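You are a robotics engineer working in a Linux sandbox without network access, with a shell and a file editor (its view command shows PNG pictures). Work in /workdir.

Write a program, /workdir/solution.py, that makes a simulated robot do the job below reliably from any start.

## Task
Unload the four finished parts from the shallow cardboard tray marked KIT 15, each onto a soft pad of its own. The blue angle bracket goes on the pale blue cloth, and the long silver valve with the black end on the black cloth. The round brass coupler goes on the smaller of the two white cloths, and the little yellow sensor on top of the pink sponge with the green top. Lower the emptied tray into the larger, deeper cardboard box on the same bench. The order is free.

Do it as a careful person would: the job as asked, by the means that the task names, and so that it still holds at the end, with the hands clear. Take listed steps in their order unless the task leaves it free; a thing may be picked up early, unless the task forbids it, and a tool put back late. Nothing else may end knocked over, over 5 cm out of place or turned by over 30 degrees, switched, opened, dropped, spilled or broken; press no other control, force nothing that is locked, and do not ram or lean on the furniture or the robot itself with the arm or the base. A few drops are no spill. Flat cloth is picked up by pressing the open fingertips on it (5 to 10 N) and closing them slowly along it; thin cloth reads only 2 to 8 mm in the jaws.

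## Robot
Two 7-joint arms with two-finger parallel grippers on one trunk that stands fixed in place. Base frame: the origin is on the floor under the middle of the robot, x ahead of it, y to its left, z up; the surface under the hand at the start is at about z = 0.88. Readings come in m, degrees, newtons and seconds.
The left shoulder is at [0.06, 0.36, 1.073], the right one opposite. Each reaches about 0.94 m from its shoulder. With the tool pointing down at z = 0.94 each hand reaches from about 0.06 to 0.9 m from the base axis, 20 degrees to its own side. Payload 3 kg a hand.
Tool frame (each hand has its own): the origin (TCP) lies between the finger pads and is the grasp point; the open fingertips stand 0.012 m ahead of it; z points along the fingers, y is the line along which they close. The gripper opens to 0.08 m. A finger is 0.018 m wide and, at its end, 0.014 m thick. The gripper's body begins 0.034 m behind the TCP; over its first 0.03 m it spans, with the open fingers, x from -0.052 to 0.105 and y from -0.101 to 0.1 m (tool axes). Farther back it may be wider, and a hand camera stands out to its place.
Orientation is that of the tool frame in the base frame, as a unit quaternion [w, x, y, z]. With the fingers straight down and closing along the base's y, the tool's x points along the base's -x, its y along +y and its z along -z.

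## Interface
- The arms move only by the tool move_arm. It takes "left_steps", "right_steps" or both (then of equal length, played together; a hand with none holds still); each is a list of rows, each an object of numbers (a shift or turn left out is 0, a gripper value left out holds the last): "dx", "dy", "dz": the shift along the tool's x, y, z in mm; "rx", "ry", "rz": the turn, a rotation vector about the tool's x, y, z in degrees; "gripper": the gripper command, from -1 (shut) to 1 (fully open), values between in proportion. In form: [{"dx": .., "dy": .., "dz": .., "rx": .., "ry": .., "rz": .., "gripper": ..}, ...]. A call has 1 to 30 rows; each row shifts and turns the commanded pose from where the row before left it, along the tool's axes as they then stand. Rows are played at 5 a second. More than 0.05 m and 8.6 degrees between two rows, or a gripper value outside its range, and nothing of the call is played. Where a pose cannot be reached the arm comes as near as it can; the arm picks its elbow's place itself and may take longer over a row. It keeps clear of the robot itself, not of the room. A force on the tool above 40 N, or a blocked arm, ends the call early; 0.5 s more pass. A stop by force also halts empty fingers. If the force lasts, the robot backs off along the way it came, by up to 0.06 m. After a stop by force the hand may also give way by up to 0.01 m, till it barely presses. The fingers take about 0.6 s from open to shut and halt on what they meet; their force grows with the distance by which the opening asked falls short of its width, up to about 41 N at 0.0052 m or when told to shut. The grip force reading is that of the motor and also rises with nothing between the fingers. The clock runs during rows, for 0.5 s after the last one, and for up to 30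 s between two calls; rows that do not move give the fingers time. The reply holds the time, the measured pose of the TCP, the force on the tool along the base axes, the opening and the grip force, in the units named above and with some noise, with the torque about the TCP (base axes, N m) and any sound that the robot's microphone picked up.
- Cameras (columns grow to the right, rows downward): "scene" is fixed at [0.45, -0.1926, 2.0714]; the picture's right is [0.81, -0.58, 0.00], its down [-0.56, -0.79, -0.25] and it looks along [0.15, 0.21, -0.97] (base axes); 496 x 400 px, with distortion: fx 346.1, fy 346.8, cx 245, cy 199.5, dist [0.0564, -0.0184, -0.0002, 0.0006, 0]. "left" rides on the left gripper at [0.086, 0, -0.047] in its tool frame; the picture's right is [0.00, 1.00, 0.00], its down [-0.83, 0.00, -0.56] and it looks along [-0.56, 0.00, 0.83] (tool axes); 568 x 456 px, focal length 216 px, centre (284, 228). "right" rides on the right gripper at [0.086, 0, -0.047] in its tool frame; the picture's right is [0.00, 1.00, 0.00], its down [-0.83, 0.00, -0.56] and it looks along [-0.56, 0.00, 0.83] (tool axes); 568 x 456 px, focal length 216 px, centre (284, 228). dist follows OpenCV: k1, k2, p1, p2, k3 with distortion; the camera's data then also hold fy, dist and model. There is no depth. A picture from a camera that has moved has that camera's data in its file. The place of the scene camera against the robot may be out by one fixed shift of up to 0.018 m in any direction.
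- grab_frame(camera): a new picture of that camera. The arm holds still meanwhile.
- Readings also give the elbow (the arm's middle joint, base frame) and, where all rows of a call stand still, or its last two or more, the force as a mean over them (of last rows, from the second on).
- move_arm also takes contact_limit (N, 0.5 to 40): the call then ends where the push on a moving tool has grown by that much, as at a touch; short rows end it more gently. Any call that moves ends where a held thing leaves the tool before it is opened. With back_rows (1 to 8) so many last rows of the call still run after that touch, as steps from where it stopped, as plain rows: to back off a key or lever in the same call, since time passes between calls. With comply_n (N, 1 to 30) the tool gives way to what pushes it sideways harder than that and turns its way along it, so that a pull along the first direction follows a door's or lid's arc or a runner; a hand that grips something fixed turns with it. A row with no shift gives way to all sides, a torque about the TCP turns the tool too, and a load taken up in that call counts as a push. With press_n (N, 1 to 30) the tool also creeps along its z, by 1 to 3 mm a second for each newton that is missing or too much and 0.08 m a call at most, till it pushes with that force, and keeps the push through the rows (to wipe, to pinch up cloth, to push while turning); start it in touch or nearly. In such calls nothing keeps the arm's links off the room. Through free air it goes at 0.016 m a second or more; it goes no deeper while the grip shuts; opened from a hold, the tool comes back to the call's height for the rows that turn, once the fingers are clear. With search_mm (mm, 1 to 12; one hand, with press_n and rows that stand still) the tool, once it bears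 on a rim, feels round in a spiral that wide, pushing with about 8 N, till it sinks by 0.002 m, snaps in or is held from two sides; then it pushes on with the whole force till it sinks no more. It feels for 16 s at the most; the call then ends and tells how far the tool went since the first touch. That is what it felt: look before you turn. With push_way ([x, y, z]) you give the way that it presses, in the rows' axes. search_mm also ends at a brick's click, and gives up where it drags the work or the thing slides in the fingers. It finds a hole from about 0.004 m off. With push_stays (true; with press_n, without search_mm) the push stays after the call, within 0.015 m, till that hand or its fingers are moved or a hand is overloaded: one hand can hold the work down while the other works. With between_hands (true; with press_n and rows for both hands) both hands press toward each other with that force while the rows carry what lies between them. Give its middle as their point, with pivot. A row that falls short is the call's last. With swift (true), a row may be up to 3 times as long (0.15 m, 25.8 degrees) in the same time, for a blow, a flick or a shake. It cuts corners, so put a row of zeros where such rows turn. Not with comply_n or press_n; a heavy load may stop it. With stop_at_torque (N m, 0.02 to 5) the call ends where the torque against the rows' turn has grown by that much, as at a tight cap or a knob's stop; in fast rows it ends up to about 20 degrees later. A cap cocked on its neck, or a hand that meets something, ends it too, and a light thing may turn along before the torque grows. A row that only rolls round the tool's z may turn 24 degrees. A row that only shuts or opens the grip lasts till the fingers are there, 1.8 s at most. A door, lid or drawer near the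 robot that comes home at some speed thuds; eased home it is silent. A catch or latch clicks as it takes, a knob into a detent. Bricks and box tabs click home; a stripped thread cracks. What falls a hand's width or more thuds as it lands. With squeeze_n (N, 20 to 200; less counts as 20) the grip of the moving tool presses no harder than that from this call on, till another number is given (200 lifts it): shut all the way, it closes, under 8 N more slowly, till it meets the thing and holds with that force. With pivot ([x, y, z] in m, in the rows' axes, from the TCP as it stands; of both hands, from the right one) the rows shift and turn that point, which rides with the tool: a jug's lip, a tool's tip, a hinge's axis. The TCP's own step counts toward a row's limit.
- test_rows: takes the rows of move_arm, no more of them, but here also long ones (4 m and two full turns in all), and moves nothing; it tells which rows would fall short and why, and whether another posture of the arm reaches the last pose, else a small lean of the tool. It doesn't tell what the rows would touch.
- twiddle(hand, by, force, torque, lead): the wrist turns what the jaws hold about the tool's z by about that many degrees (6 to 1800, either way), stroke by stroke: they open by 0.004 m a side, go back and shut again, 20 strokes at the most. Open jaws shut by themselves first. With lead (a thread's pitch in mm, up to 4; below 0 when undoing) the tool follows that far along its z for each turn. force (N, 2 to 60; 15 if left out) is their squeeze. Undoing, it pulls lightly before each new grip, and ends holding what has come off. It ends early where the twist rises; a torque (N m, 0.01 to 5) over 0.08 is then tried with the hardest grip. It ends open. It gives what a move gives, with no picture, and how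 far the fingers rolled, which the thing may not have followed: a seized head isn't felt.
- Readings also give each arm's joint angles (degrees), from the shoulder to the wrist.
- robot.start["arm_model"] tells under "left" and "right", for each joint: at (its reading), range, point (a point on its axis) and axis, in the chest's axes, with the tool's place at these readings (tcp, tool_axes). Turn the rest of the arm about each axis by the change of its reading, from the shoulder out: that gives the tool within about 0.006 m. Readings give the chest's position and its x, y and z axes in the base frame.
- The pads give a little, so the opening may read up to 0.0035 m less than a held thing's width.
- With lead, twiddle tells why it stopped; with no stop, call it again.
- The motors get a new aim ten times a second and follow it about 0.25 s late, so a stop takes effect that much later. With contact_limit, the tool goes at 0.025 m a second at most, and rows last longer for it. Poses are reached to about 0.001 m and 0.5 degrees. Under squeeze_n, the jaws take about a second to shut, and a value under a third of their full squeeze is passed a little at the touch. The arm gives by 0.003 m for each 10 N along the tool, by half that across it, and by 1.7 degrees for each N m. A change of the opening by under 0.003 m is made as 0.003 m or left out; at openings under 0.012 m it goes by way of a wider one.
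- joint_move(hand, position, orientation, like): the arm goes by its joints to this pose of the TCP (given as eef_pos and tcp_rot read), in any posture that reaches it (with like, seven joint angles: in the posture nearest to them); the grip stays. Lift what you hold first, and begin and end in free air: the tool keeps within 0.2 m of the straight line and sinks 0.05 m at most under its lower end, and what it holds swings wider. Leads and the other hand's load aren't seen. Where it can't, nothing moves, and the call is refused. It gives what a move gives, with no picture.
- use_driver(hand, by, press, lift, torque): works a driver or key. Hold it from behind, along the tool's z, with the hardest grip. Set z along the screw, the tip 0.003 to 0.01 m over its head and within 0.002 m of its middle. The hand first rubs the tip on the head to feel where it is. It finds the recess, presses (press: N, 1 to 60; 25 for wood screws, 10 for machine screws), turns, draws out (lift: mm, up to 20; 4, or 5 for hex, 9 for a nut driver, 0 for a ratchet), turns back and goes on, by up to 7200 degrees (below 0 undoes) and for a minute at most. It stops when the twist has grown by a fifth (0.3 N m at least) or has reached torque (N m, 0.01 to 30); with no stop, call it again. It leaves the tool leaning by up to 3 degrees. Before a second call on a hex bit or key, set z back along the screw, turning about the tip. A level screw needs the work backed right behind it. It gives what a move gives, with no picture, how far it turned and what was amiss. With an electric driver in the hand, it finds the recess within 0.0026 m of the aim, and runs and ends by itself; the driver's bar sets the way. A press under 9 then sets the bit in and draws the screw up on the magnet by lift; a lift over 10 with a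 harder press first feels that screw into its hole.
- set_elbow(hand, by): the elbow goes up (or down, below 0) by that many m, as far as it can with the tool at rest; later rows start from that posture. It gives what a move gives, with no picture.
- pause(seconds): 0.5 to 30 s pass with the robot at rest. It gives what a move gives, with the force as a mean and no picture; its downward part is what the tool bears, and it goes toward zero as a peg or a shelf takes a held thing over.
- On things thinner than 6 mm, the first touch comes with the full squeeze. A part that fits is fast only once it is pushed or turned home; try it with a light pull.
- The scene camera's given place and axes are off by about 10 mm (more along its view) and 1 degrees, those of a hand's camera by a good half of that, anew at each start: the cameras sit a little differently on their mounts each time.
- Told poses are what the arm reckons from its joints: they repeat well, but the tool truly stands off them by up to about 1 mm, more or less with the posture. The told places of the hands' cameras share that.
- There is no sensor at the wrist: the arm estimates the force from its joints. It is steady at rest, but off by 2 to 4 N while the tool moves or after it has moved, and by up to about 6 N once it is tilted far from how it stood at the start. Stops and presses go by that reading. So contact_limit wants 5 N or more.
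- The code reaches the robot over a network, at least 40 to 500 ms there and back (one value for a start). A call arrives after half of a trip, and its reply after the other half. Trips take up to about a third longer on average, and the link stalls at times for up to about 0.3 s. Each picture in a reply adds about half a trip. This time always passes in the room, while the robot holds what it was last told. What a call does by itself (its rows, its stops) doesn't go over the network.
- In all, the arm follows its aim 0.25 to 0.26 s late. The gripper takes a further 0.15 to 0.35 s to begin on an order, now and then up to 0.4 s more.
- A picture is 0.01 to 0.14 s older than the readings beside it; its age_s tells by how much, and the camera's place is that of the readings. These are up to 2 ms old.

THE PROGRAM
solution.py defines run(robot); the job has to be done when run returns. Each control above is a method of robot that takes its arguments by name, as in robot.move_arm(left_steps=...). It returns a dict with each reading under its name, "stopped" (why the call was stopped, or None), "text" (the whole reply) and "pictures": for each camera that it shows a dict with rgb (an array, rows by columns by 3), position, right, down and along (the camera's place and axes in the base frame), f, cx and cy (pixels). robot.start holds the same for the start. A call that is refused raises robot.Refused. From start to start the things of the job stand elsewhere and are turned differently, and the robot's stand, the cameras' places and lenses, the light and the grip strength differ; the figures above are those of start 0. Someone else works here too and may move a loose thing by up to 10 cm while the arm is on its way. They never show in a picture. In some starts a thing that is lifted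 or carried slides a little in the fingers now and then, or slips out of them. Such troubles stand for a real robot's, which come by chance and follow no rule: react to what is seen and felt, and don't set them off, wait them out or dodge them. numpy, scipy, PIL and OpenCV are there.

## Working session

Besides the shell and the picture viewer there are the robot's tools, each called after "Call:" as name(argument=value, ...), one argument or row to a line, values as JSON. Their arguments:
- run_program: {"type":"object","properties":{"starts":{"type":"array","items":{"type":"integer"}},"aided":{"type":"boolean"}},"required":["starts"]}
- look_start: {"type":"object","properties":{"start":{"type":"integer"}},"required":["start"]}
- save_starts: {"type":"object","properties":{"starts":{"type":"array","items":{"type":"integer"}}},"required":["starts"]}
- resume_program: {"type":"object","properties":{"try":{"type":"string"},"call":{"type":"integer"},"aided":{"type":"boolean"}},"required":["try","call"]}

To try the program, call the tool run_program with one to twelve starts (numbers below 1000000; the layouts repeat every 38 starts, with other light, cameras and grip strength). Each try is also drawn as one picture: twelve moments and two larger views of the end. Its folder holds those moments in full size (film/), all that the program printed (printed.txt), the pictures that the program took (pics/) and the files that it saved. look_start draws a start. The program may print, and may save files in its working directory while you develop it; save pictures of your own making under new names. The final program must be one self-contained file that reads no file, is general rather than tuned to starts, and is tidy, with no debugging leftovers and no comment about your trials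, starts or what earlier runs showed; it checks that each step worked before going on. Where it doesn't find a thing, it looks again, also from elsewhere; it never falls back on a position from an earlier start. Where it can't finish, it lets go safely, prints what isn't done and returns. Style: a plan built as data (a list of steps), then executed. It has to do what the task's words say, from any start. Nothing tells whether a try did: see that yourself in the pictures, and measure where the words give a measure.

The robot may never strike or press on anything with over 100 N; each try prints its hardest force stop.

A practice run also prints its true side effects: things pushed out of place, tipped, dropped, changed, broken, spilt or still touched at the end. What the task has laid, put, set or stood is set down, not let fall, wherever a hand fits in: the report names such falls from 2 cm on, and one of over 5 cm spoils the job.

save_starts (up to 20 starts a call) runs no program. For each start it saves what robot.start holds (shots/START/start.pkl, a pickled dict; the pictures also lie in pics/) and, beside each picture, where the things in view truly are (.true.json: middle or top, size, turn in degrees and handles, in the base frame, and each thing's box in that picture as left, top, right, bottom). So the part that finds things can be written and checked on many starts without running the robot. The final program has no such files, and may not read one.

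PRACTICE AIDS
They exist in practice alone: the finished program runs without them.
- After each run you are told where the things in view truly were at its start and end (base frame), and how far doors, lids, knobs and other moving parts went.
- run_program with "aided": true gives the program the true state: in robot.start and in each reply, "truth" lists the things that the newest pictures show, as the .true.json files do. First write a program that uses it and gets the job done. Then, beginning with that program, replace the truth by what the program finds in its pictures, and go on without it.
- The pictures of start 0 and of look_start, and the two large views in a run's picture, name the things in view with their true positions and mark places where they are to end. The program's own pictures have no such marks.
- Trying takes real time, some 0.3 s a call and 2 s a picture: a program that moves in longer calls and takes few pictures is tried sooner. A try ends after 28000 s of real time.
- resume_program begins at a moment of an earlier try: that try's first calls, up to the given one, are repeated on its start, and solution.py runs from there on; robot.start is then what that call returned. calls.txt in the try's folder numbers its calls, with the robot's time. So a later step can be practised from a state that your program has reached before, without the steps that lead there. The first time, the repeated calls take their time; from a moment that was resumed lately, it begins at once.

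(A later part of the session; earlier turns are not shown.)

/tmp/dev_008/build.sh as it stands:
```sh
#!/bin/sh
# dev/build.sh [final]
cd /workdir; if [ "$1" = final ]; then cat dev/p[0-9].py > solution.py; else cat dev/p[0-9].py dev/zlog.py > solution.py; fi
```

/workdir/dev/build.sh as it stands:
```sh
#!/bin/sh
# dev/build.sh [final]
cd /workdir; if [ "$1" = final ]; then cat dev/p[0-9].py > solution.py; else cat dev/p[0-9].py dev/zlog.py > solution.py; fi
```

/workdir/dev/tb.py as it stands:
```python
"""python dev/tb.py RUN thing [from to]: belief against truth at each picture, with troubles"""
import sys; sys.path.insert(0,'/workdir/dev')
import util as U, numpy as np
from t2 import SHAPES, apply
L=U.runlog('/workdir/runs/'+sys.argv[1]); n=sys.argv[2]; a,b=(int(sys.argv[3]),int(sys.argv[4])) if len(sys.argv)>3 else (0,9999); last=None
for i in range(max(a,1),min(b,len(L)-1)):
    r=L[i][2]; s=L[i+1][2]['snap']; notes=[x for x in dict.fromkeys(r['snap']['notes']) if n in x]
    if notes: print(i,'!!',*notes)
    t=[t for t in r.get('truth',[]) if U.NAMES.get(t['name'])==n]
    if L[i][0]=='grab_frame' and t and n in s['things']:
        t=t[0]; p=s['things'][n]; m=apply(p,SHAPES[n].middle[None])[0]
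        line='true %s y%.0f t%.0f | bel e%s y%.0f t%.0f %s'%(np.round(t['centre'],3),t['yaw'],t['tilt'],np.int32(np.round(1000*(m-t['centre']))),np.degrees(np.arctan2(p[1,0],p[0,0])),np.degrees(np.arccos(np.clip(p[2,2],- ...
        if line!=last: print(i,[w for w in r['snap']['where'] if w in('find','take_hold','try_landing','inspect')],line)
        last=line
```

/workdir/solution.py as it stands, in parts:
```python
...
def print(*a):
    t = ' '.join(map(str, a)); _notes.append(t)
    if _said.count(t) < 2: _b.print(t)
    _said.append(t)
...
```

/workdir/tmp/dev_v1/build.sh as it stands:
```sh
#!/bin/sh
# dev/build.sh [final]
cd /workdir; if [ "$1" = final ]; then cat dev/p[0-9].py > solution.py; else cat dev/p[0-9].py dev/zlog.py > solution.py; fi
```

Call:
run_program(
  starts=[57,39,43,47,52,63,54,58],
  aided=true,
)

```text
start 57: the program ran to its end; ended at 994 s after 352 calls; force stops 0; side effects: none; picture: runs/026_start57/film.png
truly, at the start (base frame, m): angle bracket middle [0.593, 0.259, 0.906], turned -90.0 degrees; test square middle [0.9, 0.21, 0.88], its own corners [[1.007, 0.097, 0.88], [1.013, 0.317, 0.88], [0.793, 0.323, 0.88], [0.787, 0.103, 0.88]], 100% lying open; solenoid valve middle [0.515, 0.144, 0.904], turned -90.0 degrees; test square middle [0.9, -0.06, 0.88], its own corners [[1.0, -0.18, 0.88], [1.02, 0.04, 0.88], [0.8, 0.06, 0.88], [0.78, -0.16, 0.88]], 100% lying open; air coupler middle [0.59, 0.149, 0.903], turned -90.0 degrees; shop rag middle [0.943, 0.468, 0.881], its own corners [[0.858, 0.544, 0.881], [0.867, 0.387, 0.881], [1.024, 0.393, 0.881], [1.015, 0.551, 0.881]], 100% lying open; proximity sensor middle [0.518, 0.254, 0.895], turned -90.0 degrees; scouring sponge middle [0.419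, 0.485, 0.896]; kit box middle [0.556, 0.2, 0.902], turned -90.0 degrees; shipping box middle [0.586, -0.224, 0.925], turned 110.0 degrees; mixer hood middle [0.69, 0.65, 1.083], turned to -0.0 degrees (shut 0.0, open 80.0); ink tub middle [0.455, 0.186, 1.636], turned 100.0 degrees; ink tub middle [0.455, -0.082, 1.636], turned 115.0 degrees; mixer turntable middle [0.66, 0.65, 0.992], turned to 0.0 degrees (shut 0.0, open 360.0); ink tub middle [0.455, -0.21, 1.636], turned 107.0 degrees
truly, at the end (base frame, m): angle bracket middle [0.897, 0.209, 0.903], turned -2.0 degrees; test square middle [0.9, 0.21, 0.88], its own corners [[1.007, 0.097, 0.88], [1.013, 0.317, 0.88], [0.793, 0.323, 0.88], [0.787, 0.103, 0.88]], 100% lying open; solenoid valve middle [0.879, -0.056, 0.895], turned 23.0 degrees; test square middle [0.902, -0.059, 0.88], its own corners [[0.998, -0.182, 0.88], [1.024, 0.037, 0.88], [0.806, 0.063, 0.88], [0.78, -0.156, 0.88]], 100% lying open; air coupler middle [0.937, 0.457, 0.893], turned 108.0 degrees; shop rag middle [0.943, 0.468, 0.881], its own corners [[0.858, 0.544, 0.881], [0.867, 0.387, 0.881], [1.024, 0.393, 0.881], [1.015, 0.551, 0.881]], 100% lying open; proximity sensor middle [0.419, 0.485, 0.923], turned 30.0 degrees; scouring sponge middle [0.419, 0.485, 0.896]; kit box middle [0.588, -0.234, 0.906], turned -70.0 degrees; shipping box middle [0.586, -0.224, 0.925], turned 110.0 degrees; mixer hood middle [0.69, 0.65, 1.083], turned to -0.0 degrees (shut 0.0, open 80.0); mixer turntable middle [0.66, 0.65, 0.992], turned to 0.0 degrees (shut 0.0, open 360.0)
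truly, parts that move: mixer hood turns from 0 (shut) to 80 (open) degrees: -0 at the start, -0 to -0 on the way, -0 at the end; mixer turntable turns from 0 (shut) to 360 (open) degrees: 0 at the start, 0 to 0 on the way, 0 at the end; ink mixer speed dial turns from 0 (shut) to 60 (open) degrees: -0 at the start, -0 to -0 on the way, -0 at the end
<dropped bracket at 0.3>
the bracket slipped out of the fingers
<dropped valve at 0.2>
the valve slipped out of the fingers
the valve slipped out of the fingers
<dropped coupler at 0.4>
the coupler slipped out of the fingers
the coupler lies differently now
the sensor slipped out of the fingers
there is no way to carry the sensor to the sponge
the sensor slipped out of the fingers
<dropped tray at 0.5>
the tray slipped out of the fingers
the tray was not found
done: bracket to the blue cloth
done: valve to the black cloth
done: coupler to the small white cloth
done: sensor to the sponge
done: tray to the box
cpu 302.9

start 39: the program ran to its end; ended at 560 s after 260 calls; force stops 0; side effects: none; picture: runs/026_start39/film.png
truly, at the start (base frame, m): angle bracket middle [0.565, 0.209, 0.906], turned -90.0 degrees; test square middle [0.9, 0.16, 0.88], its own corners [[1.007, 0.046, 0.88], [1.013, 0.266, 0.88], [0.793, 0.273, 0.88], [0.787, 0.053, 0.88]], 100% lying open; solenoid valve middle [0.487, 0.094, 0.904], turned -90.0 degrees; test square middle [0.9, -0.11, 0.88], its own corners [[0.999, -0.23, 0.88], [1.02, -0.011, 0.88], [0.8, 0.009, 0.88], [0.78, -0.21, 0.88]], 100% lying open; air coupler middle [0.562, 0.099, 0.903], turned -90.0 degrees; shop rag middle [0.943, 0.418, 0.881], its own corners [[0.858, 0.494, 0.881], [0.867, 0.337, 0.881], [1.024, 0.343, 0.881], [1.015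, 0.5, 0.881]], 100% lying open; proximity sensor middle [0.49, 0.204, 0.895], turned -90.0 degrees; scouring sponge middle [0.544, 0.39, 0.896]; kit box middle [0.528, 0.15, 0.902], turned -90.0 degrees; shipping box middle [0.498, -0.143, 0.925], turned 85.0 degrees; mixer hood middle [0.69, 0.6, 1.083], turned to -0.0 degrees (shut 0.0, open 80.0); mixer turntable middle [0.66, 0.6, 0.992], turned to 0.0 degrees (shut 0.0, open 360.0); ink mixer speed dial middle [0.804, 0.515, 0.936], turned to -0.0 degrees (shut 0.0, open 60.0)
truly, at the end (base frame, m): angle bracket middle [0.9, 0.159, 0.903], turned 74.0 degrees; test square middle [0.9, 0.16, 0.88], its own corners [[1.007, 0.046, 0.88], [1.013, 0.266, 0.88], [0.793, 0.273, 0.88], [0.787, 0.053, 0.88]], 100% lying open; solenoid valve middle [0.899, -0.111, 0.9], turned 10.0 degrees; test square middle [0.9, -0.11, 0.88], its own corners [[0.999, -0.23, 0.88], [1.02, -0.011, 0.88], [0.8, 0.009, 0.88], [0.78, -0.21, 0.88]], 100% lying open; air coupler middle [0.937, 0.408, 0.893], turned -56.0 degrees; shop rag middle [0.943, 0.418, 0.881], its own corners [[0.858, 0.494, 0.881], [0.867, 0.337, 0.881], [1.024, 0.343, 0.881], [1.015, 0.5, 0.881]], 100% lying open; proximity sensor middle [0.545, 0.394, 0.923], turned 53.0 degrees; scouring sponge middle [0.544, 0.39, 0.896]; kit box middle [0.489, -0.143, 0.906], turned -88.0 degrees; shipping box middle [0.499, -0.143, 0.925], turned 91.0 degrees; mixer hood middle [0.69, 0.6, 1.083], turned to -0.0 degrees (shut 0.0, open 80.0); mixer turntable middle [0.66, 0.6, 0.992], turned to 0.0 degrees (shut 0.0, open 360.0)
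truly, parts that move: mixer hood turns from 0 (shut) to 80 (open) degrees: -0 at the start, -0 to -0 on the way, -0 at the end; mixer turntable turns from 0 (shut) to 360 (open) degrees: 0 at the start, 0 to 0 on the way, 0 at the end; ink mixer speed dial turns from 0 (shut) to 60 (open) degrees: -0 at the start, -0 to -0 on the way, -0 at the end; ink mixer mix button slides from 0 (shut) to 4 (open) mm: -0 at the start, -0 to -0 on the way, -0 at the end
a move of the left arm was refused: row 6 steps farther than a row can; nothing moved
<dropped valve at 0.2>
the valve slipped out of the fingers
there is no way to carry the valve to the black cloth
there is no way to carry the valve to the black cloth
<dropped coupler at 0.5>
the coupler slipped out of the fingers
<dropped sensor at 0.3>
the sensor slipped out of the fingers
<dropped tray at 0.1>
the tray slipped out of the fingers
done: bracket to the blue cloth
done: valve to the black cloth
done: coupler to the small white cloth
done: sensor to the sponge
done: tray to the box
cpu 142.0

start 43: the program ran to its end; ended at 409 s after 223 calls; force stops 0; side effects: none; picture: runs/026_start43/film.png
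truly, at the start (base frame, m): angle bracket middle [0.713, 0.005, 0.906], turned 90.0 degrees; test square middle [0.45, -0.11, 0.88], its own corners [[0.343, 0.003, 0.88], [0.337, -0.217, 0.88], [0.557, -0.223, 0.88], [0.563, -0.003, 0.88]], 100% lying open; solenoid valve middle [0.791, 0.12, 0.904], turned 90.0 degrees; test square middle [0.45, 0.16, 0.88], its own corners [[0.35, 0.28, 0.88], [0.33, 0.06, 0.88], [0.55, 0.04, 0.88], [0.57, 0.26, 0.88]], 100% lying open; air coupler middle [0.716, 0.115, 0.903], turned 90.0 degrees; shop rag middle [0.407, -0.368, 0.881], its own corners [[0.492, -0.444, 0.881], [0.483, -0.287, 0.881], [0.326, -0.293, 0.881], [0.335, -0.451, 0.881]], 100% lying open; proximity sensor middle [0.788, 0.01, 0.895], turned 90.0 degrees; scouring sponge middle [0.825, -0.322, 0.896]; kit box middle [0.75, 0.064, 0.902], turned 90.0 degrees; shipping box middle [0.795, 0.394, 0.925], turned 162.0 degrees; test square middle [0.45, 0.43, 0.88], its own corners [[0.335, 0.535, 0.88], [0.345, 0.315, 0.88], [0.565, 0.325, 0.88], [0.555, 0.545, 0.88]], 100% lying open; ink mixer speed dial middle [0.546, -0.465, 0.936], turned to -0.0 degrees (shut 0.0, open 60.0); mixer hood middle [0.66, -0.55, 1.083], turned to -0.0 degrees (shut 0.0, open 80.0)
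truly, at the end (base frame, m): angle bracket middle [0.451, -0.109, 0.903], turned 73.0 degrees; test square middle [0.45, -0.11, 0.88], its own corners [[0.344, 0.003, 0.88], [0.337, -0.217, 0.88], [0.557, -0.223, 0.88], [0.563, -0.004, 0.88]], 100% lying open; solenoid valve middle [0.45, 0.162, 0.9], turned 85.0 degrees; test square middle [0.45, 0.16, 0.88], its own corners [[0.351, 0.28, 0.88], [0.33, 0.06, 0.88], [0.549, 0.04, 0.88], [0.57, 0.26, 0.88]], 100% lying open; air coupler middle [0.401, -0.372, 0.893], turned -43.0 degrees; shop rag middle [0.407, -0.368, 0.881], its own corners [[0.492, -0.444, 0.881], [0.483, -0.287, 0.881], [0.326, -0.293, 0.881], [0.335, -0.451, 0.881]], 100% lying open; proximity sensor middle [0.823, -0.321, 0.923], turned 111.0 degrees; scouring sponge middle [0.825, -0.322, 0.896]; kit box middle [0.798, 0.404, 0.906], turned 162.0 degrees; shipping box middle [0.795, 0.394, 0.925], turned 162.0 degrees; mixer hood middle [0.66, -0.55, 1.083], turned to -0.0 degrees (shut 0.0, open 80.0); ink mixer speed dial middle [0.546, -0.465, 0.936], turned to -0.0 degrees (shut 0.0, open 60.0); test square middle [0.45, 0.43, 0.88], its own corners [[0.335, 0.535, 0.88], [0.345, 0.315, 0.88], [0.565, 0.325, 0.88], [0.555, 0.545, 0.88]], 100% lying open; ink mixer mix button middle [0.552, -0.635, 0.944], slid to -0.0 (shut 0.0, open 0.004); mixer turntable middle [0.69, -0.55, 0.992], turned to 0.0 degrees (shut 0.0, open 360.0); ink batch tub middle [0.452, -0.801, 0.936], turned -95.0 degrees
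truly, parts that move: ink mixer speed dial turns from 0 (shut) to 60 (open) degrees: -0 at the start, -0 to -0 on the way, -0 at the end; mixer hood turns from 0 (shut) to 80 (open) degrees: -0 at the start, -0 to -0 on the way, -0 at the end; mixer turntable turns from 0 (shut) to 360 (open) degrees: 0 at the start, 0 to 0 on the way, 0 at the end; ink mixer mix button slides from 0 (shut) to 4 (open) mm: -0 at the start, -0 to -0 on the way, -0 at the end
the bracket lies differently now
<dropped bracket at 0.7>
the bracket slipped out of the fingers
<dropped valve at 0.6>
the valve slipped out of the fingers
<dropped coupler at 0.4>
the coupler slipped out of the fingers
the sensor slipped out of the fingers
the sensor slipped out of the fingers
the sensor lies differently now
<dropped tray at 0.0>
the tray slipped out of the fingers
done: bracket to the blue cloth
done: valve to the black cloth
done: coupler to the small white cloth
done: sensor to the sponge
done: tray to the box
cpu 85.8

start 47: the program ran to its end; ended at 655 s after 314 calls; force stops 0; side effects: none; picture: runs/026_start47/film.png
truly, at the start (base frame, m): angle bracket middle [0.663, -0.003, 0.906], turned 90.0 degrees; test square middle [0.4, -0.06, 0.88], its own corners [[0.293, 0.053, 0.88], [0.287, -0.166, 0.88], [0.507, -0.173, 0.88], [0.513, 0.047, 0.88]], 100% lying open; solenoid valve middle [0.741, 0.112, 0.904], turned 90.0 degrees; test square middle [0.4, 0.21, 0.88], its own corners [[0.3, 0.33, 0.88], [0.28, 0.111, 0.88], [0.499, 0.091, 0.88], [0.519, 0.31, 0.88]], 100% lying open; air coupler middle [0.666, 0.107, 0.903], turned 90.0 degrees; shop rag middle [0.357, -0.318, 0.881], its own corners [[0.442, -0.394, 0.881], [0.433, -0.237,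 0.881], [0.276, -0.243, 0.881], [0.285, -0.4, 0.881]], 100% lying open; proximity sensor middle [0.738, 0.002, 0.895], turned 90.0 degrees; scouring sponge middle [0.7, -0.31, 0.896]; kit box middle [0.7, 0.056, 0.902], turned 90.0 degrees; shipping box middle [0.797, 0.38, 0.925], turned -81.0 degrees; mixer hood middle [0.61, -0.5, 1.083], turned to -0.0 degrees (shut 0.0, open 80.0); mixer turntable middle [0.64, -0.5, 0.992], turned to 0.0 degrees (shut 0.0, open 360.0); ink mixer speed dial middle [0.496, -0.415, 0.936], turned to -0.0 degrees (shut 0.0, open 60.0); test square middle [0.4, 0.48, 0.88], its own corners [[0.285, 0.585, 0.88], [0.295, 0.365, 0.88], [0.515, 0.375, 0.88], [0.505, 0.595, 0.88]], 100% lying open
truly, at the end (base frame, m): angle bracket middle [0.402, -0.06, 0.903], turned 103.0 degrees; test square middle [0.4, -0.06, 0.88], its own corners [[0.293, 0.053, 0.88], [0.287, -0.166, 0.88], [0.507, -0.173, 0.88], [0.513, 0.047, 0.88]], 100% lying open; solenoid valve middle [0.403, 0.208, 0.895], turned 55.0 degrees; test square middle [0.4, 0.21, 0.88], its own corners [[0.3, 0.33, 0.88], [0.28, 0.111, 0.88], [0.499, 0.091, 0.88], [0.519, 0.31, 0.88]], 100% lying open; air coupler middle [0.358, -0.323, 0.893], turned 17.0 degrees; shop rag middle [0.357, -0.318, 0.881], its own corners [[0.442, -0.394, 0.881], [0.433, -0.237, 0.881], [0.276, -0.243, 0.881], [0.285, -0.4, 0.881]], 100% lying open; proximity sensor middle [0.697, -0.308, 0.923], turned -101.0 degrees; scouring sponge middle [0.7, -0.309, 0.896]; kit box middle [0.807, 0.381, 0.906], turned 99.0 degrees; shipping box middle [0.797, 0.38, 0.925], turned -81.0 degrees; mixer hood middle [0.61, -0.5, 1.083], turned to -0.0 degrees (shut 0.0, open 80.0); ink mixer mix button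 middle [0.502, -0.585, 0.944], slid to -0.0 (shut 0.0, open 0.004); ink mixer speed dial middle [0.496, -0.415, 0.936], turned to -0.0 degrees (shut 0.0, open 60.0); test square middle [0.4, 0.48, 0.88], its own corners [[0.285, 0.585, 0.88], [0.295, 0.365, 0.88], [0.515, 0.375, 0.88], [0.505, 0.595, 0.88]], 100% lying open; mixer turntable middle [0.64, -0.5, 0.992], turned to 0.0 degrees (shut 0.0, open 360.0); ink batch tub middle [0.402, -0.751, 0.936], turned -95.0 degrees
truly, parts that move: mixer hood turns from 0 (shut) to 80 (open) degrees: -0 at the start, -0 to -0 on the way, -0 at the end; mixer turntable turns from 0 (shut) to 360 (open) degrees: 0 at the start, 0 to 0 on the way, 0 at the end; ink mixer speed dial turns from 0 (shut) to 60 (open) degrees: -0 at the start, -0 to -0 on the way, -0 at the end; ink mixer mix button slides from 0 (shut) to 4 (open) mm: -0 at the start, -0 to -0 on the way, -0 at the end
the bracket lies differently now
<dropped bracket at 0.0>
the bracket slipped out of the fingers
the bracket lies differently now
<dropped valve at 0.6>
the valve slipped out of the fingers
<dropped coupler at 0.4>
the coupler slipped out of the fingers
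<dropped sensor at 0.5>
the sensor slipped out of the fingers
there is no way to carry the sensor to the sponge
<dropped tray at 0.6>
the tray slipped out of the fingers
done: bracket to the blue cloth
done: valve to the black cloth
done: coupler to the small white cloth
done: sensor to the sponge
done: tray to the box
cpu 194.6

start 52: the program ran to its end; ended at 772 s after 264 calls; force stops 0; side effects: none; picture: runs/026_start52/film.png
truly, at the start (base frame, m): angle bracket middle [0.582, 0.209, 0.906], turned -90.0 degrees; test square middle [0.9, 0.16, 0.88], its own corners [[1.007, 0.047, 0.88], [1.013, 0.267, 0.88], [0.793, 0.273, 0.88], [0.787, 0.053, 0.88]], 100% lying open; solenoid valve middle [0.504, 0.094, 0.904], turned -90.0 degrees; test square middle [0.9, -0.11, 0.88], its own corners [[1.0, -0.23, 0.88], [1.02, -0.01, 0.88], [0.8, 0.01, 0.88], [0.78, -0.21, 0.88]], 100% lying open; air coupler middle [0.579, 0.099, 0.903], turned -90.0 degrees; shop rag middle [0.943, 0.418, 0.881], its own corners [[0.858, 0.494, 0.881], [0.867, 0.337, 0.881], [1.024, 0.343, 0.881], [1.015, 0.501, 0.881]], 100% lying open; proximity sensor middle [0.507, 0.204, 0.895], turned -90.0 degrees; scouring sponge middle [0.441, 0.506, 0.896]; kit box middle [0.545, 0.15, 0.902], turned -90.0 degrees; shipping box middle [0.571, -0.222, 0.925], turned 59.0 degrees; ink tub middle [0.455, -0.132, 1.636], turned 115.0 degrees; mixer hood middle [0.69, 0.6, 1.083], turned to -0.0 degrees (shut 0.0, open 80.0); ink tub middle [0.455, 0.007, 1.636], turned 91.0 degrees; ink tub middle [0.455, -0.26, 1.636], turned 107.0 degrees; mixer turntable middle [0.66, 0.6, 0.992], turned to 0.0 degrees (shut 0.0, open 360.0)
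truly, at the end (base frame, m): angle bracket middle [0.9, 0.16, 0.903], turned 14.0 degrees; test square middle [0.9, 0.16, 0.88], its own corners [[1.007, 0.047, 0.88], [1.013, 0.267, 0.88], [0.793, 0.273, 0.88], [0.787, 0.053, 0.88]], 100% lying open; solenoid valve middle [0.875, -0.105, 0.895], turned -155.0 degrees; test square middle [0.9, -0.11, 0.88], its own corners [[1.0, -0.23, 0.88], [1.02, -0.01, 0.88], [0.801, 0.01, 0.88], [0.78, -0.209, 0.88]], 100% lying open; air coupler middle [0.937, 0.412, 0.893], turned 124.0 degrees; shop rag middle [0.943, 0.418, 0.881], its own corners [[0.858, 0.494, 0.881], [0.867, 0.337, 0.881], [1.024, 0.343, 0.881], [1.015, 0.501, 0.881]], 100% lying open; proximity sensor middle [0.438, 0.505, 0.923], turned 36.0 degrees; scouring sponge middle [0.441, 0.506, 0.896]; kit box middle [0.577, -0.231, 0.906], turned -122.0 degrees; shipping box middle [0.571, -0.222, 0.925], turned 59.0 degrees; mixer hood middle [0.69, 0.6, 1.083], turned to -0.0 degrees (shut 0.0, open 80.0); mixer turntable middle [0.66, 0.6, 0.992], turned to 0.0 degrees (shut 0.0, open 360.0)
truly, parts that move: mixer hood turns from 0 (shut) to 80 (open) degrees: -0 at the start, -0 to -0 on the way, -0 at the end; mixer turntable turns from 0 (shut) to 360 (open) degrees: 0 at the start, 0 to 0 on the way, 0 at the end; ink mixer speed dial turns from 0 (shut) to 60 (open) degrees: -0 at the start, -0 to -0 on the way, -0 at the end; ink mixer mix button slides from 0 (shut) to 4 (open) mm: -0 at the start, -0 to -0 on the way, -0 at the end
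<dropped bracket at 0.5>
the bracket slipped out of the fingers
the valve is no longer where it was
the valve lies differently now
<dropped valve at 0.3>
the valve slipped out of the fingers
the valve was not found
there is no way to carry the valve to the black cloth
<dropped coupler at 0.5>
the coupler slipped out of the fingers
<dropped sensor at 0.5>
the sensor slipped out of the fingers
the valve is no longer where it was
<dropped tray at 0.5>
the tray slipped out of the fingers
done: bracket to the blue cloth
done: valve to the black cloth
done: coupler to the small white cloth
done: sensor to the sponge
done: tray to the box
cpu 292.3

start 63: the program ran to its end; ended at 1053 s after 386 calls; force stops 0; side effects: none; picture: runs/026_start63/film.png
truly, at the start (base frame, m): angle bracket middle [0.483, 0.209, 0.906], turned -90.0 degrees; test square middle [0.8, 0.16, 0.88], its own corners [[0.907, 0.046, 0.88], [0.913, 0.266, 0.88], [0.693, 0.273, 0.88], [0.687, 0.053, 0.88]], 100% lying open; solenoid valve middle [0.405, 0.094, 0.904], turned -90.0 degrees; test square middle [0.8, -0.11, 0.88], its own corners [[0.899, -0.23, 0.88], [0.92, -0.011, 0.88], [0.7, 0.009, 0.88], [0.68, -0.21, 0.88]], 100% lying open; air coupler middle [0.48, 0.099, 0.903], turned -90.0 degrees; shop rag middle [0.843, 0.418, 0.881], its own corners [[0.758, 0.494, 0.881], [0.767, 0.337, 0.881], [0.924, 0.343, 0.881], [0.915, 0.5, 0.881]], 100% lying open; proximity sensor middle [0.408, 0.204, 0.895], turned -90.0 degrees; scouring sponge middle [0.336, 0.57, 0.896]; kit box middle [0.446, 0.15, 0.902], turned -90.0 degrees; shipping box middle [0.453, -0.226, 0.925], turned 72.0 degrees; mixer hood middle [0.59, 0.6, 1.083], turned to -0.0 degrees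 (shut 0.0, open 80.0); mixer turntable middle [0.56, 0.6, 0.992], turned to 0.0 degrees (shut 0.0, open 360.0); ink mixer speed dial middle [0.704, 0.515, 0.936], turned to -0.0 degrees (shut 0.0, open 60.0)
truly, at the end (base frame, m): angle bracket middle [0.802, 0.16, 0.905], turned -77.0 degrees; test square middle [0.8, 0.16, 0.88], its own corners [[0.907, 0.046, 0.88], [0.913, 0.266, 0.88], [0.693, 0.273, 0.88], [0.687, 0.053, 0.88]], 100% lying open; solenoid valve middle [0.798, -0.114, 0.895], turned 175.0 degrees; test square middle [0.8, -0.11, 0.88], its own corners [[0.899, -0.23, 0.88], [0.92, -0.011, 0.88], [0.7, 0.009, 0.88], [0.68, -0.21, 0.88]], 100% lying open; air coupler middle [0.843, 0.422, 0.893], turned 2.0 degrees; shop rag middle [0.843, 0.418, 0.881], its own corners [[0.758, 0.494, 0.881], [0.767, 0.337, 0.881], [0.924, 0.343, 0.881], [0.915, 0.5, 0.881]], 100% lying open; proximity sensor middle [0.336, 0.57, 0.923], turned 161.0 degrees; scouring sponge middle [0.336, 0.57, 0.896]; kit box middle [0.451, -0.236, 0.906], turned -108.0 degrees; shipping box middle [0.453, -0.226, 0.925], turned 72.0 degrees; mixer hood middle [0.59, 0.6, 1.083], turned to -0.0 degrees (shut 0.0, open 80.0); mixer turntable middle [0.56, 0.6, 0.992], turned to 0.0 degrees (shut 0.0, open 360.0); ink mixer speed dial middle [0.704, 0.515, 0.936], turned to -0.0 degrees (shut 0.0, open 60.0)
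truly, parts that move: mixer hood turns from 0 (shut) to 80 (open) degrees: -0 at the start, -0 to -0 on the way, -0 at the end; mixer turntable turns from 0 (shut) to 360 (open) degrees: 0 at the start, 0 to 0 on the way, 0 at the end; ink mixer speed dial turns from 0 (shut) to 60 (open) degrees: -0 at the start, -0 to -0 on the way, -0 at the end; ink mixer mix button slides from 0 (shut) to 4 (open) mm: -0 at the start, -0 to -0 on the way, -0 at the end
the bracket lies differently now
the bracket lies differently now
<dropped bracket at 0.1>
the bracket slipped out of the fingers
the valve lies differently now
<dropped valve at 0.2>
the valve slipped out of the fingers
there is no way to carry the valve to the black cloth
there is no way to carry the valve to the black cloth
<dropped coupler at 0.4>
the coupler slipped out of the fingers
there is no way to carry the coupler to the small white cloth
there is no way to carry the coupler to the small white cloth
<dropped sensor at 0.2>
the sensor slipped out of the fingers
<dropped tray at 0.7>
the tray slipped out of the fingers
done: bracket to the blue cloth
done: valve to the black cloth
done: coupler to the small white cloth
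done: sensor to the sponge
done: tray to the box
cpu 475.6

start 54: the program ran to its end; ended at 574 s after 252 calls; force stops 0; side effects: none; picture: runs/026_start54/film.png
truly, at the start (base frame, m): angle bracket middle [0.587, 0.055, 0.906], turned -90.0 degrees; test square middle [0.85, 0.16, 0.88], its own corners [[0.957, 0.046, 0.88], [0.963, 0.266, 0.88], [0.743, 0.273, 0.88], [0.737, 0.053, 0.88]], 100% lying open; solenoid valve middle [0.509, -0.06, 0.904], turned -90.0 degrees; test square middle [0.85, -0.11, 0.88], its own corners [[0.949, -0.23, 0.88], [0.97, -0.011, 0.88], [0.75, 0.009, 0.88], [0.73, -0.21, 0.88]], 100% lying open; air coupler middle [0.584, -0.055, 0.903], turned -90.0 degrees; shop rag middle [0.893, 0.418, 0.881], its own corners [[0.808, 0.494, 0.881], [0.817, 0.337, 0.881], [0.974, 0.343, 0.881], [0.965, 0.5, 0.881]], 100% lying open; proximity sensor middle [0.512, 0.05, 0.895], turned -90.0 degrees; scouring sponge middle [0.347, 0.197, 0.896]; kit box middle [0.55, -0.004, 0.902], turned -90.0 degrees; shipping box middle [0.511, -0.343, 0.925], turned 173.0 degrees; mixer hood middle [0.64, 0.6, 1.083], turned to -0.0 degrees (shut 0.0, open 80.0); mixer turntable middle [0.61, 0.6, 0.992], turned to 0.0 degrees (shut 0.0, open 360.0); ink mixer speed dial middle [0.754, 0.515, 0.936], turned to -0.0 degrees (shut 0.0, open 60.0)
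truly, at the end (base frame, m): angle bracket middle [0.85, 0.16, 0.905], turned -137.0 degrees; test square middle [0.85, 0.16, 0.88], its own corners [[0.957, 0.046, 0.88], [0.963, 0.266, 0.88], [0.743, 0.273, 0.88], [0.737, 0.053, 0.88]], 100% lying open; solenoid valve middle [0.85, -0.109, 0.9], turned 9.0 degrees; test square middle [0.85, -0.11, 0.88], its own corners [[0.949, -0.23, 0.88], [0.97, -0.011, 0.88], [0.75, 0.009, 0.88], [0.73, -0.21, 0.88]], 100% lying open; air coupler middle [0.881, 0.411, 0.893], turned 47.0 degrees; shop rag middle [0.893, 0.418, 0.881], its own corners [[0.808, 0.494, 0.881], [0.817, 0.337, 0.881], [0.974, 0.343, 0.881], [0.965, 0.5, 0.881]], 100% lying open; proximity sensor middle [0.354, 0.197, 0.923], turned 18.0 degrees; scouring sponge middle [0.347, 0.197, 0.896]; kit box middle [0.509, -0.331, 0.906], turned 173.0 degrees; shipping box middle [0.511, -0.343, 0.925], turned 173.0 degrees; mixer hood middle [0.64, 0.6, 1.083], turned to -0.0 degrees (shut 0.0, open 80.0); mixer turntable middle [0.61, 0.6, 0.992], turned to 0.0 degrees (shut 0.0, open 360.0)
truly, parts that move: mixer hood turns from 0 (shut) to 80 (open) degrees: -0 at the start, -0 to -0 on the way, -0 at the end; mixer turntable turns from 0 (shut) to 360 (open) degrees: 0 at the start, 0 to 0 on the way, 0 at the end; ink mixer speed dial turns from 0 (shut) to 60 (open) degrees: -0 at the start, -0 to -0 on the way, -0 at the end; ink mixer mix button slides from 0 (shut) to 4 (open) mm: -0 at the start, -0 to -0 on the way, -0 at the end
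<dropped bracket at 0.2>
the bracket slipped out of the fingers
the valve lies differently now
<dropped valve at 0.8>
the valve slipped out of the fingers
<dropped coupler at 0.6>
the coupler slipped out of the fingers
<dropped sensor at 0.8>
the sensor slipped out of the fingers
<dropped tray at 0.1>
the tray slipped out of the fingers
done: bracket to the blue cloth
done: valve to the black cloth
done: coupler to the small white cloth
done: sensor to the sponge
done: tray to the box
cpu 189.2

start 58: the program ran to its end; ended at 542 s after 233 calls; force stops 0; side effects: none; picture: runs/026_start58/film.png
truly, at the start (base frame, m): angle bracket middle [0.537, 0.116, 0.906], turned -90.0 degrees; test square middle [0.8, 0.16, 0.88], its own corners [[0.907, 0.046, 0.88], [0.913, 0.266, 0.88], [0.693, 0.273, 0.88], [0.687, 0.053, 0.88]], 100% lying open; solenoid valve middle [0.459, 0.001, 0.904], turned -90.0 degrees; test square middle [0.8, -0.11, 0.88], its own corners [[0.899, -0.23, 0.88], [0.92, -0.011, 0.88], [0.7, 0.009, 0.88], [0.68, -0.21, 0.88]], 100% lying open; air coupler middle [0.534, 0.006, 0.903], turned -90.0 degrees; shop rag middle [0.843, 0.418, 0.881], its own corners [[0.758, 0.494, 0.881], [0.767, 0.337, 0.881], [0.924, 0.343, 0.881], [0.915, 0.5, 0.881]], 100% lying open; proximity sensor middle [0.462, 0.111, 0.895], turned -90.0 degrees; scouring sponge middle [0.287, 0.205, 0.896]; kit box middle [0.5, 0.057, 0.902], turned -90.0 degrees; shipping box middle [0.46, -0.367, 0.925], turned 27.0 degrees; mixer hood middle [0.59, 0.6, 1.083], turned to -0.0 degrees (shut 0.0, open 80.0); ink mixer speed dial middle [0.704, 0.515, 0.936], turned to -0.0 degrees (shut 0.0, open 60.0); mixer turntable middle [0.56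, 0.6, 0.992], turned to 0.0 degrees (shut 0.0, open 360.0); ink tub middle [0.355, -0.132, 1.636], turned 115.0 degrees; ink tub middle [0.355, -0.26, 1.636], turned 107.0 degrees
truly, at the end (base frame, m): angle bracket middle [0.8, 0.161, 0.903], turned -32.0 degrees; test square middle [0.8, 0.16, 0.88], its own corners [[0.907, 0.047, 0.88], [0.913, 0.266, 0.88], [0.693, 0.273, 0.88], [0.687, 0.053, 0.88]], 100% lying open; solenoid valve middle [0.8, -0.11, 0.9], turned -51.0 degrees; test square middle [0.8, -0.11, 0.88], its own corners [[0.899, -0.23, 0.88], [0.92, -0.011, 0.88], [0.7, 0.009, 0.88], [0.68, -0.21, 0.88]], 100% lying open; air coupler middle [0.844, 0.41, 0.9], turned 37.0 degrees; shop rag middle [0.843, 0.418, 0.881], its own corners [[0.758, 0.494, 0.881], [0.767, 0.337, 0.881], [0.924, 0.343, 0.881], [0.915, 0.5, 0.881]], 100% lying open; proximity sensor middle [0.289, 0.207, 0.923], turned -14.0 degrees; scouring sponge middle [0.287, 0.205, 0.896]; kit box middle [0.453, -0.358, 0.906], turned -153.0 degrees; shipping box middle [0.46, -0.367, 0.925], turned 27.0 degrees; mixer hood middle [0.59, 0.6, 1.083], turned to -0.0 degrees (shut 0.0, open 80.0); mixer turntable middle [0.56, 0.6, 0.992], turned to 0.0 degrees (shut 0.0, open 360.0); ink mixer speed dial middle [0.704, 0.515, 0.936], turned to -0.0 degrees (shut 0.0, open 60.0)
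truly, parts that move: mixer hood turns from 0 (shut) to 80 (open) degrees: -0 at the start, -0 to -0 on the way, -0 at the end; ink mixer speed dial turns from 0 (shut) to 60 (open) degrees: -0 at the start, -0 to -0 on the way, -0 at the end; mixer turntable turns from 0 (shut) to 360 (open) degrees: 0 at the start, 0 to 0 on the way, 0 at the end; ink mixer mix button slides from 0 (shut) to 4 (open) mm: -0 at the start, -0 to -0 on the way, -0 at the end
<dropped bracket at 0.3>
the bracket slipped out of the fingers
the valve lies differently now
<dropped valve at 0.1>
the valve slipped out of the fingers
<dropped coupler at 0.6>
the coupler slipped out of the fingers
<dropped sensor at 0.1>
the sensor slipped out of the fingers
<dropped tray at 0.2>
the tray slipped out of the fingers
done: bracket to the blue cloth
done: valve to the black cloth
done: coupler to the small white cloth
done: sensor to the sponge
done: tray to the box
cpu 173.1
```

```bash
cd /workdir; sh dev/build.sh; for d in runs/010* runs/011* runs/020* runs/023*; do grep -h slipped $d/printed.txt | sed "s|^|$(basename $d) |" | awk '{print $1,$3}' | tr '\n' ' '; done; echo; for s in 43 57; do python dev/tr.py 026_start$s | grep -B7 -E "sensor slipped" | grep -E "left the|slipped|o2[0-9]" | cut -c1-120; done; for s in 52 63 54 58; do echo == $s; python dev/tb.py 026_start$s valve 0 999 | head -5 | cut -c1-110; done
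```

```text
010_start5 sensor 011_start10 valve 011_start10 valve 020_start40 valve 020_start40 sensor 020_start40 tray 020_start55 sensor 020_start55 tray 020_start57 sensor 023_start46 sensor 023_start46 tray 023_start60 sensor 023_start61 sensor 023_start64 sensor 
123 m r 227 0.788 0.006 0.902 o25.5 take_hold/set_fingers 
124 m r 228 0.788 0.006 0.960 o0.0  the held thing left the t
      !! the sensor slipped out of the fingers
140 m r 258 0.788 0.006 0.902 o25.8 take_hold/set_fingers 
141 m r 260 0.788 0.006 0.962 o25.8  
142 j r 262 0.815 -0.092 0.969 o0.0 try_landing/_sab2 the held thing left the t
      !! the sensor slipped out of the fingers
154 m l 387 0.518 0.261 0.902 o25.5 take_hold/set_fingers 
155 m l 388 0.519 0.261 0.963 o25.5  
156 j l 391 0.497 0.358 0.977 o0.0 try_landing/_sab2 the held thing left the t
      !! the sensor slipped out of the fingers
211 m l 583 0.576 0.371 0.958 o17.2  the held thing left the t
      !! the sensor slipped out of the fingers
== 52
9 [] true [0.504 0.094 0.904] y-90 t0 | bel e[-9  0 -5] y-89 t90 
46 ['take_hold'] true [0.504 0.094 0.904] y-90 t0 | bel e[-9  0 -5] y-89 t90 DOUBT
47 !! the valve is no longer where it was
49 ['find'] true [0.504 0.094 0.904] y-90 t0 | bel e[-10   1  -5] y-89 t90 
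52 ['take_hold'] true [0.504 0.094 0.904] y-90 t0 | bel e[1 1 6] y-90 t0 
== 63
10 [] true [0.405 0.094 0.904] y-90 t0 | bel e[-11   4  -5] y-91 t90 
63 ['take_hold'] true [0.405 0.094 0.904] y-90 t0 | bel e[-1  3  6] y-90 t0 
64 !! the valve lies differently now
72 !! <dropped valve at 0.2>
74 !! the valve slipped out of the fingers
== 54
10 [] true [ 0.509 -0.06   0.904] y-90 t0 | bel e[-11   3  -5] y-90 t90 
47 ['take_hold'] true [ 0.509 -0.06   0.904] y-90 t0 | bel e[-1  2  6] y-90 t0 
48 !! the valve lies differently now
50 ['take_hold'] true [ 0.509 -0.06   0.904] y-90 t0 | bel e[0 2 6] y-90 t0 
57 !! <dropped valve at 0.8>
== 58
10 [] true [0.459 0.001 0.904] y-90 t0 | bel e[-11   4  -5] y-91 t90 
47 ['take_hold'] true [0.459 0.001 0.904] y-90 t0 | bel e[0 0 6] y-90 t0 
48 !! the valve lies differently now
56 !! <dropped valve at 0.1>
58 !! the valve slipped out of the fingers
```

```bash
cd /workdir && sh dev/build.sh final && python -c "import solution; print('ok')" && wc solution.py && grep -n -i -E "zlog|pickle|open\(|truth|debug|trial|start ?[0-9]" solution.py | head -30; ls; cat dev/build.sh
```

```text
ok
 1793 11421 94352 solution.py
__pycache__
dev
pics
runs
shots
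solution.py
start0
tmp
#!/bin/sh
# dev/build.sh [final]
cd /workdir; if [ "$1" = final ]; then cat dev/p[0-9].py > solution.py; else cat dev/p[0-9].py dev/zlog.py > solution.py; fi
```

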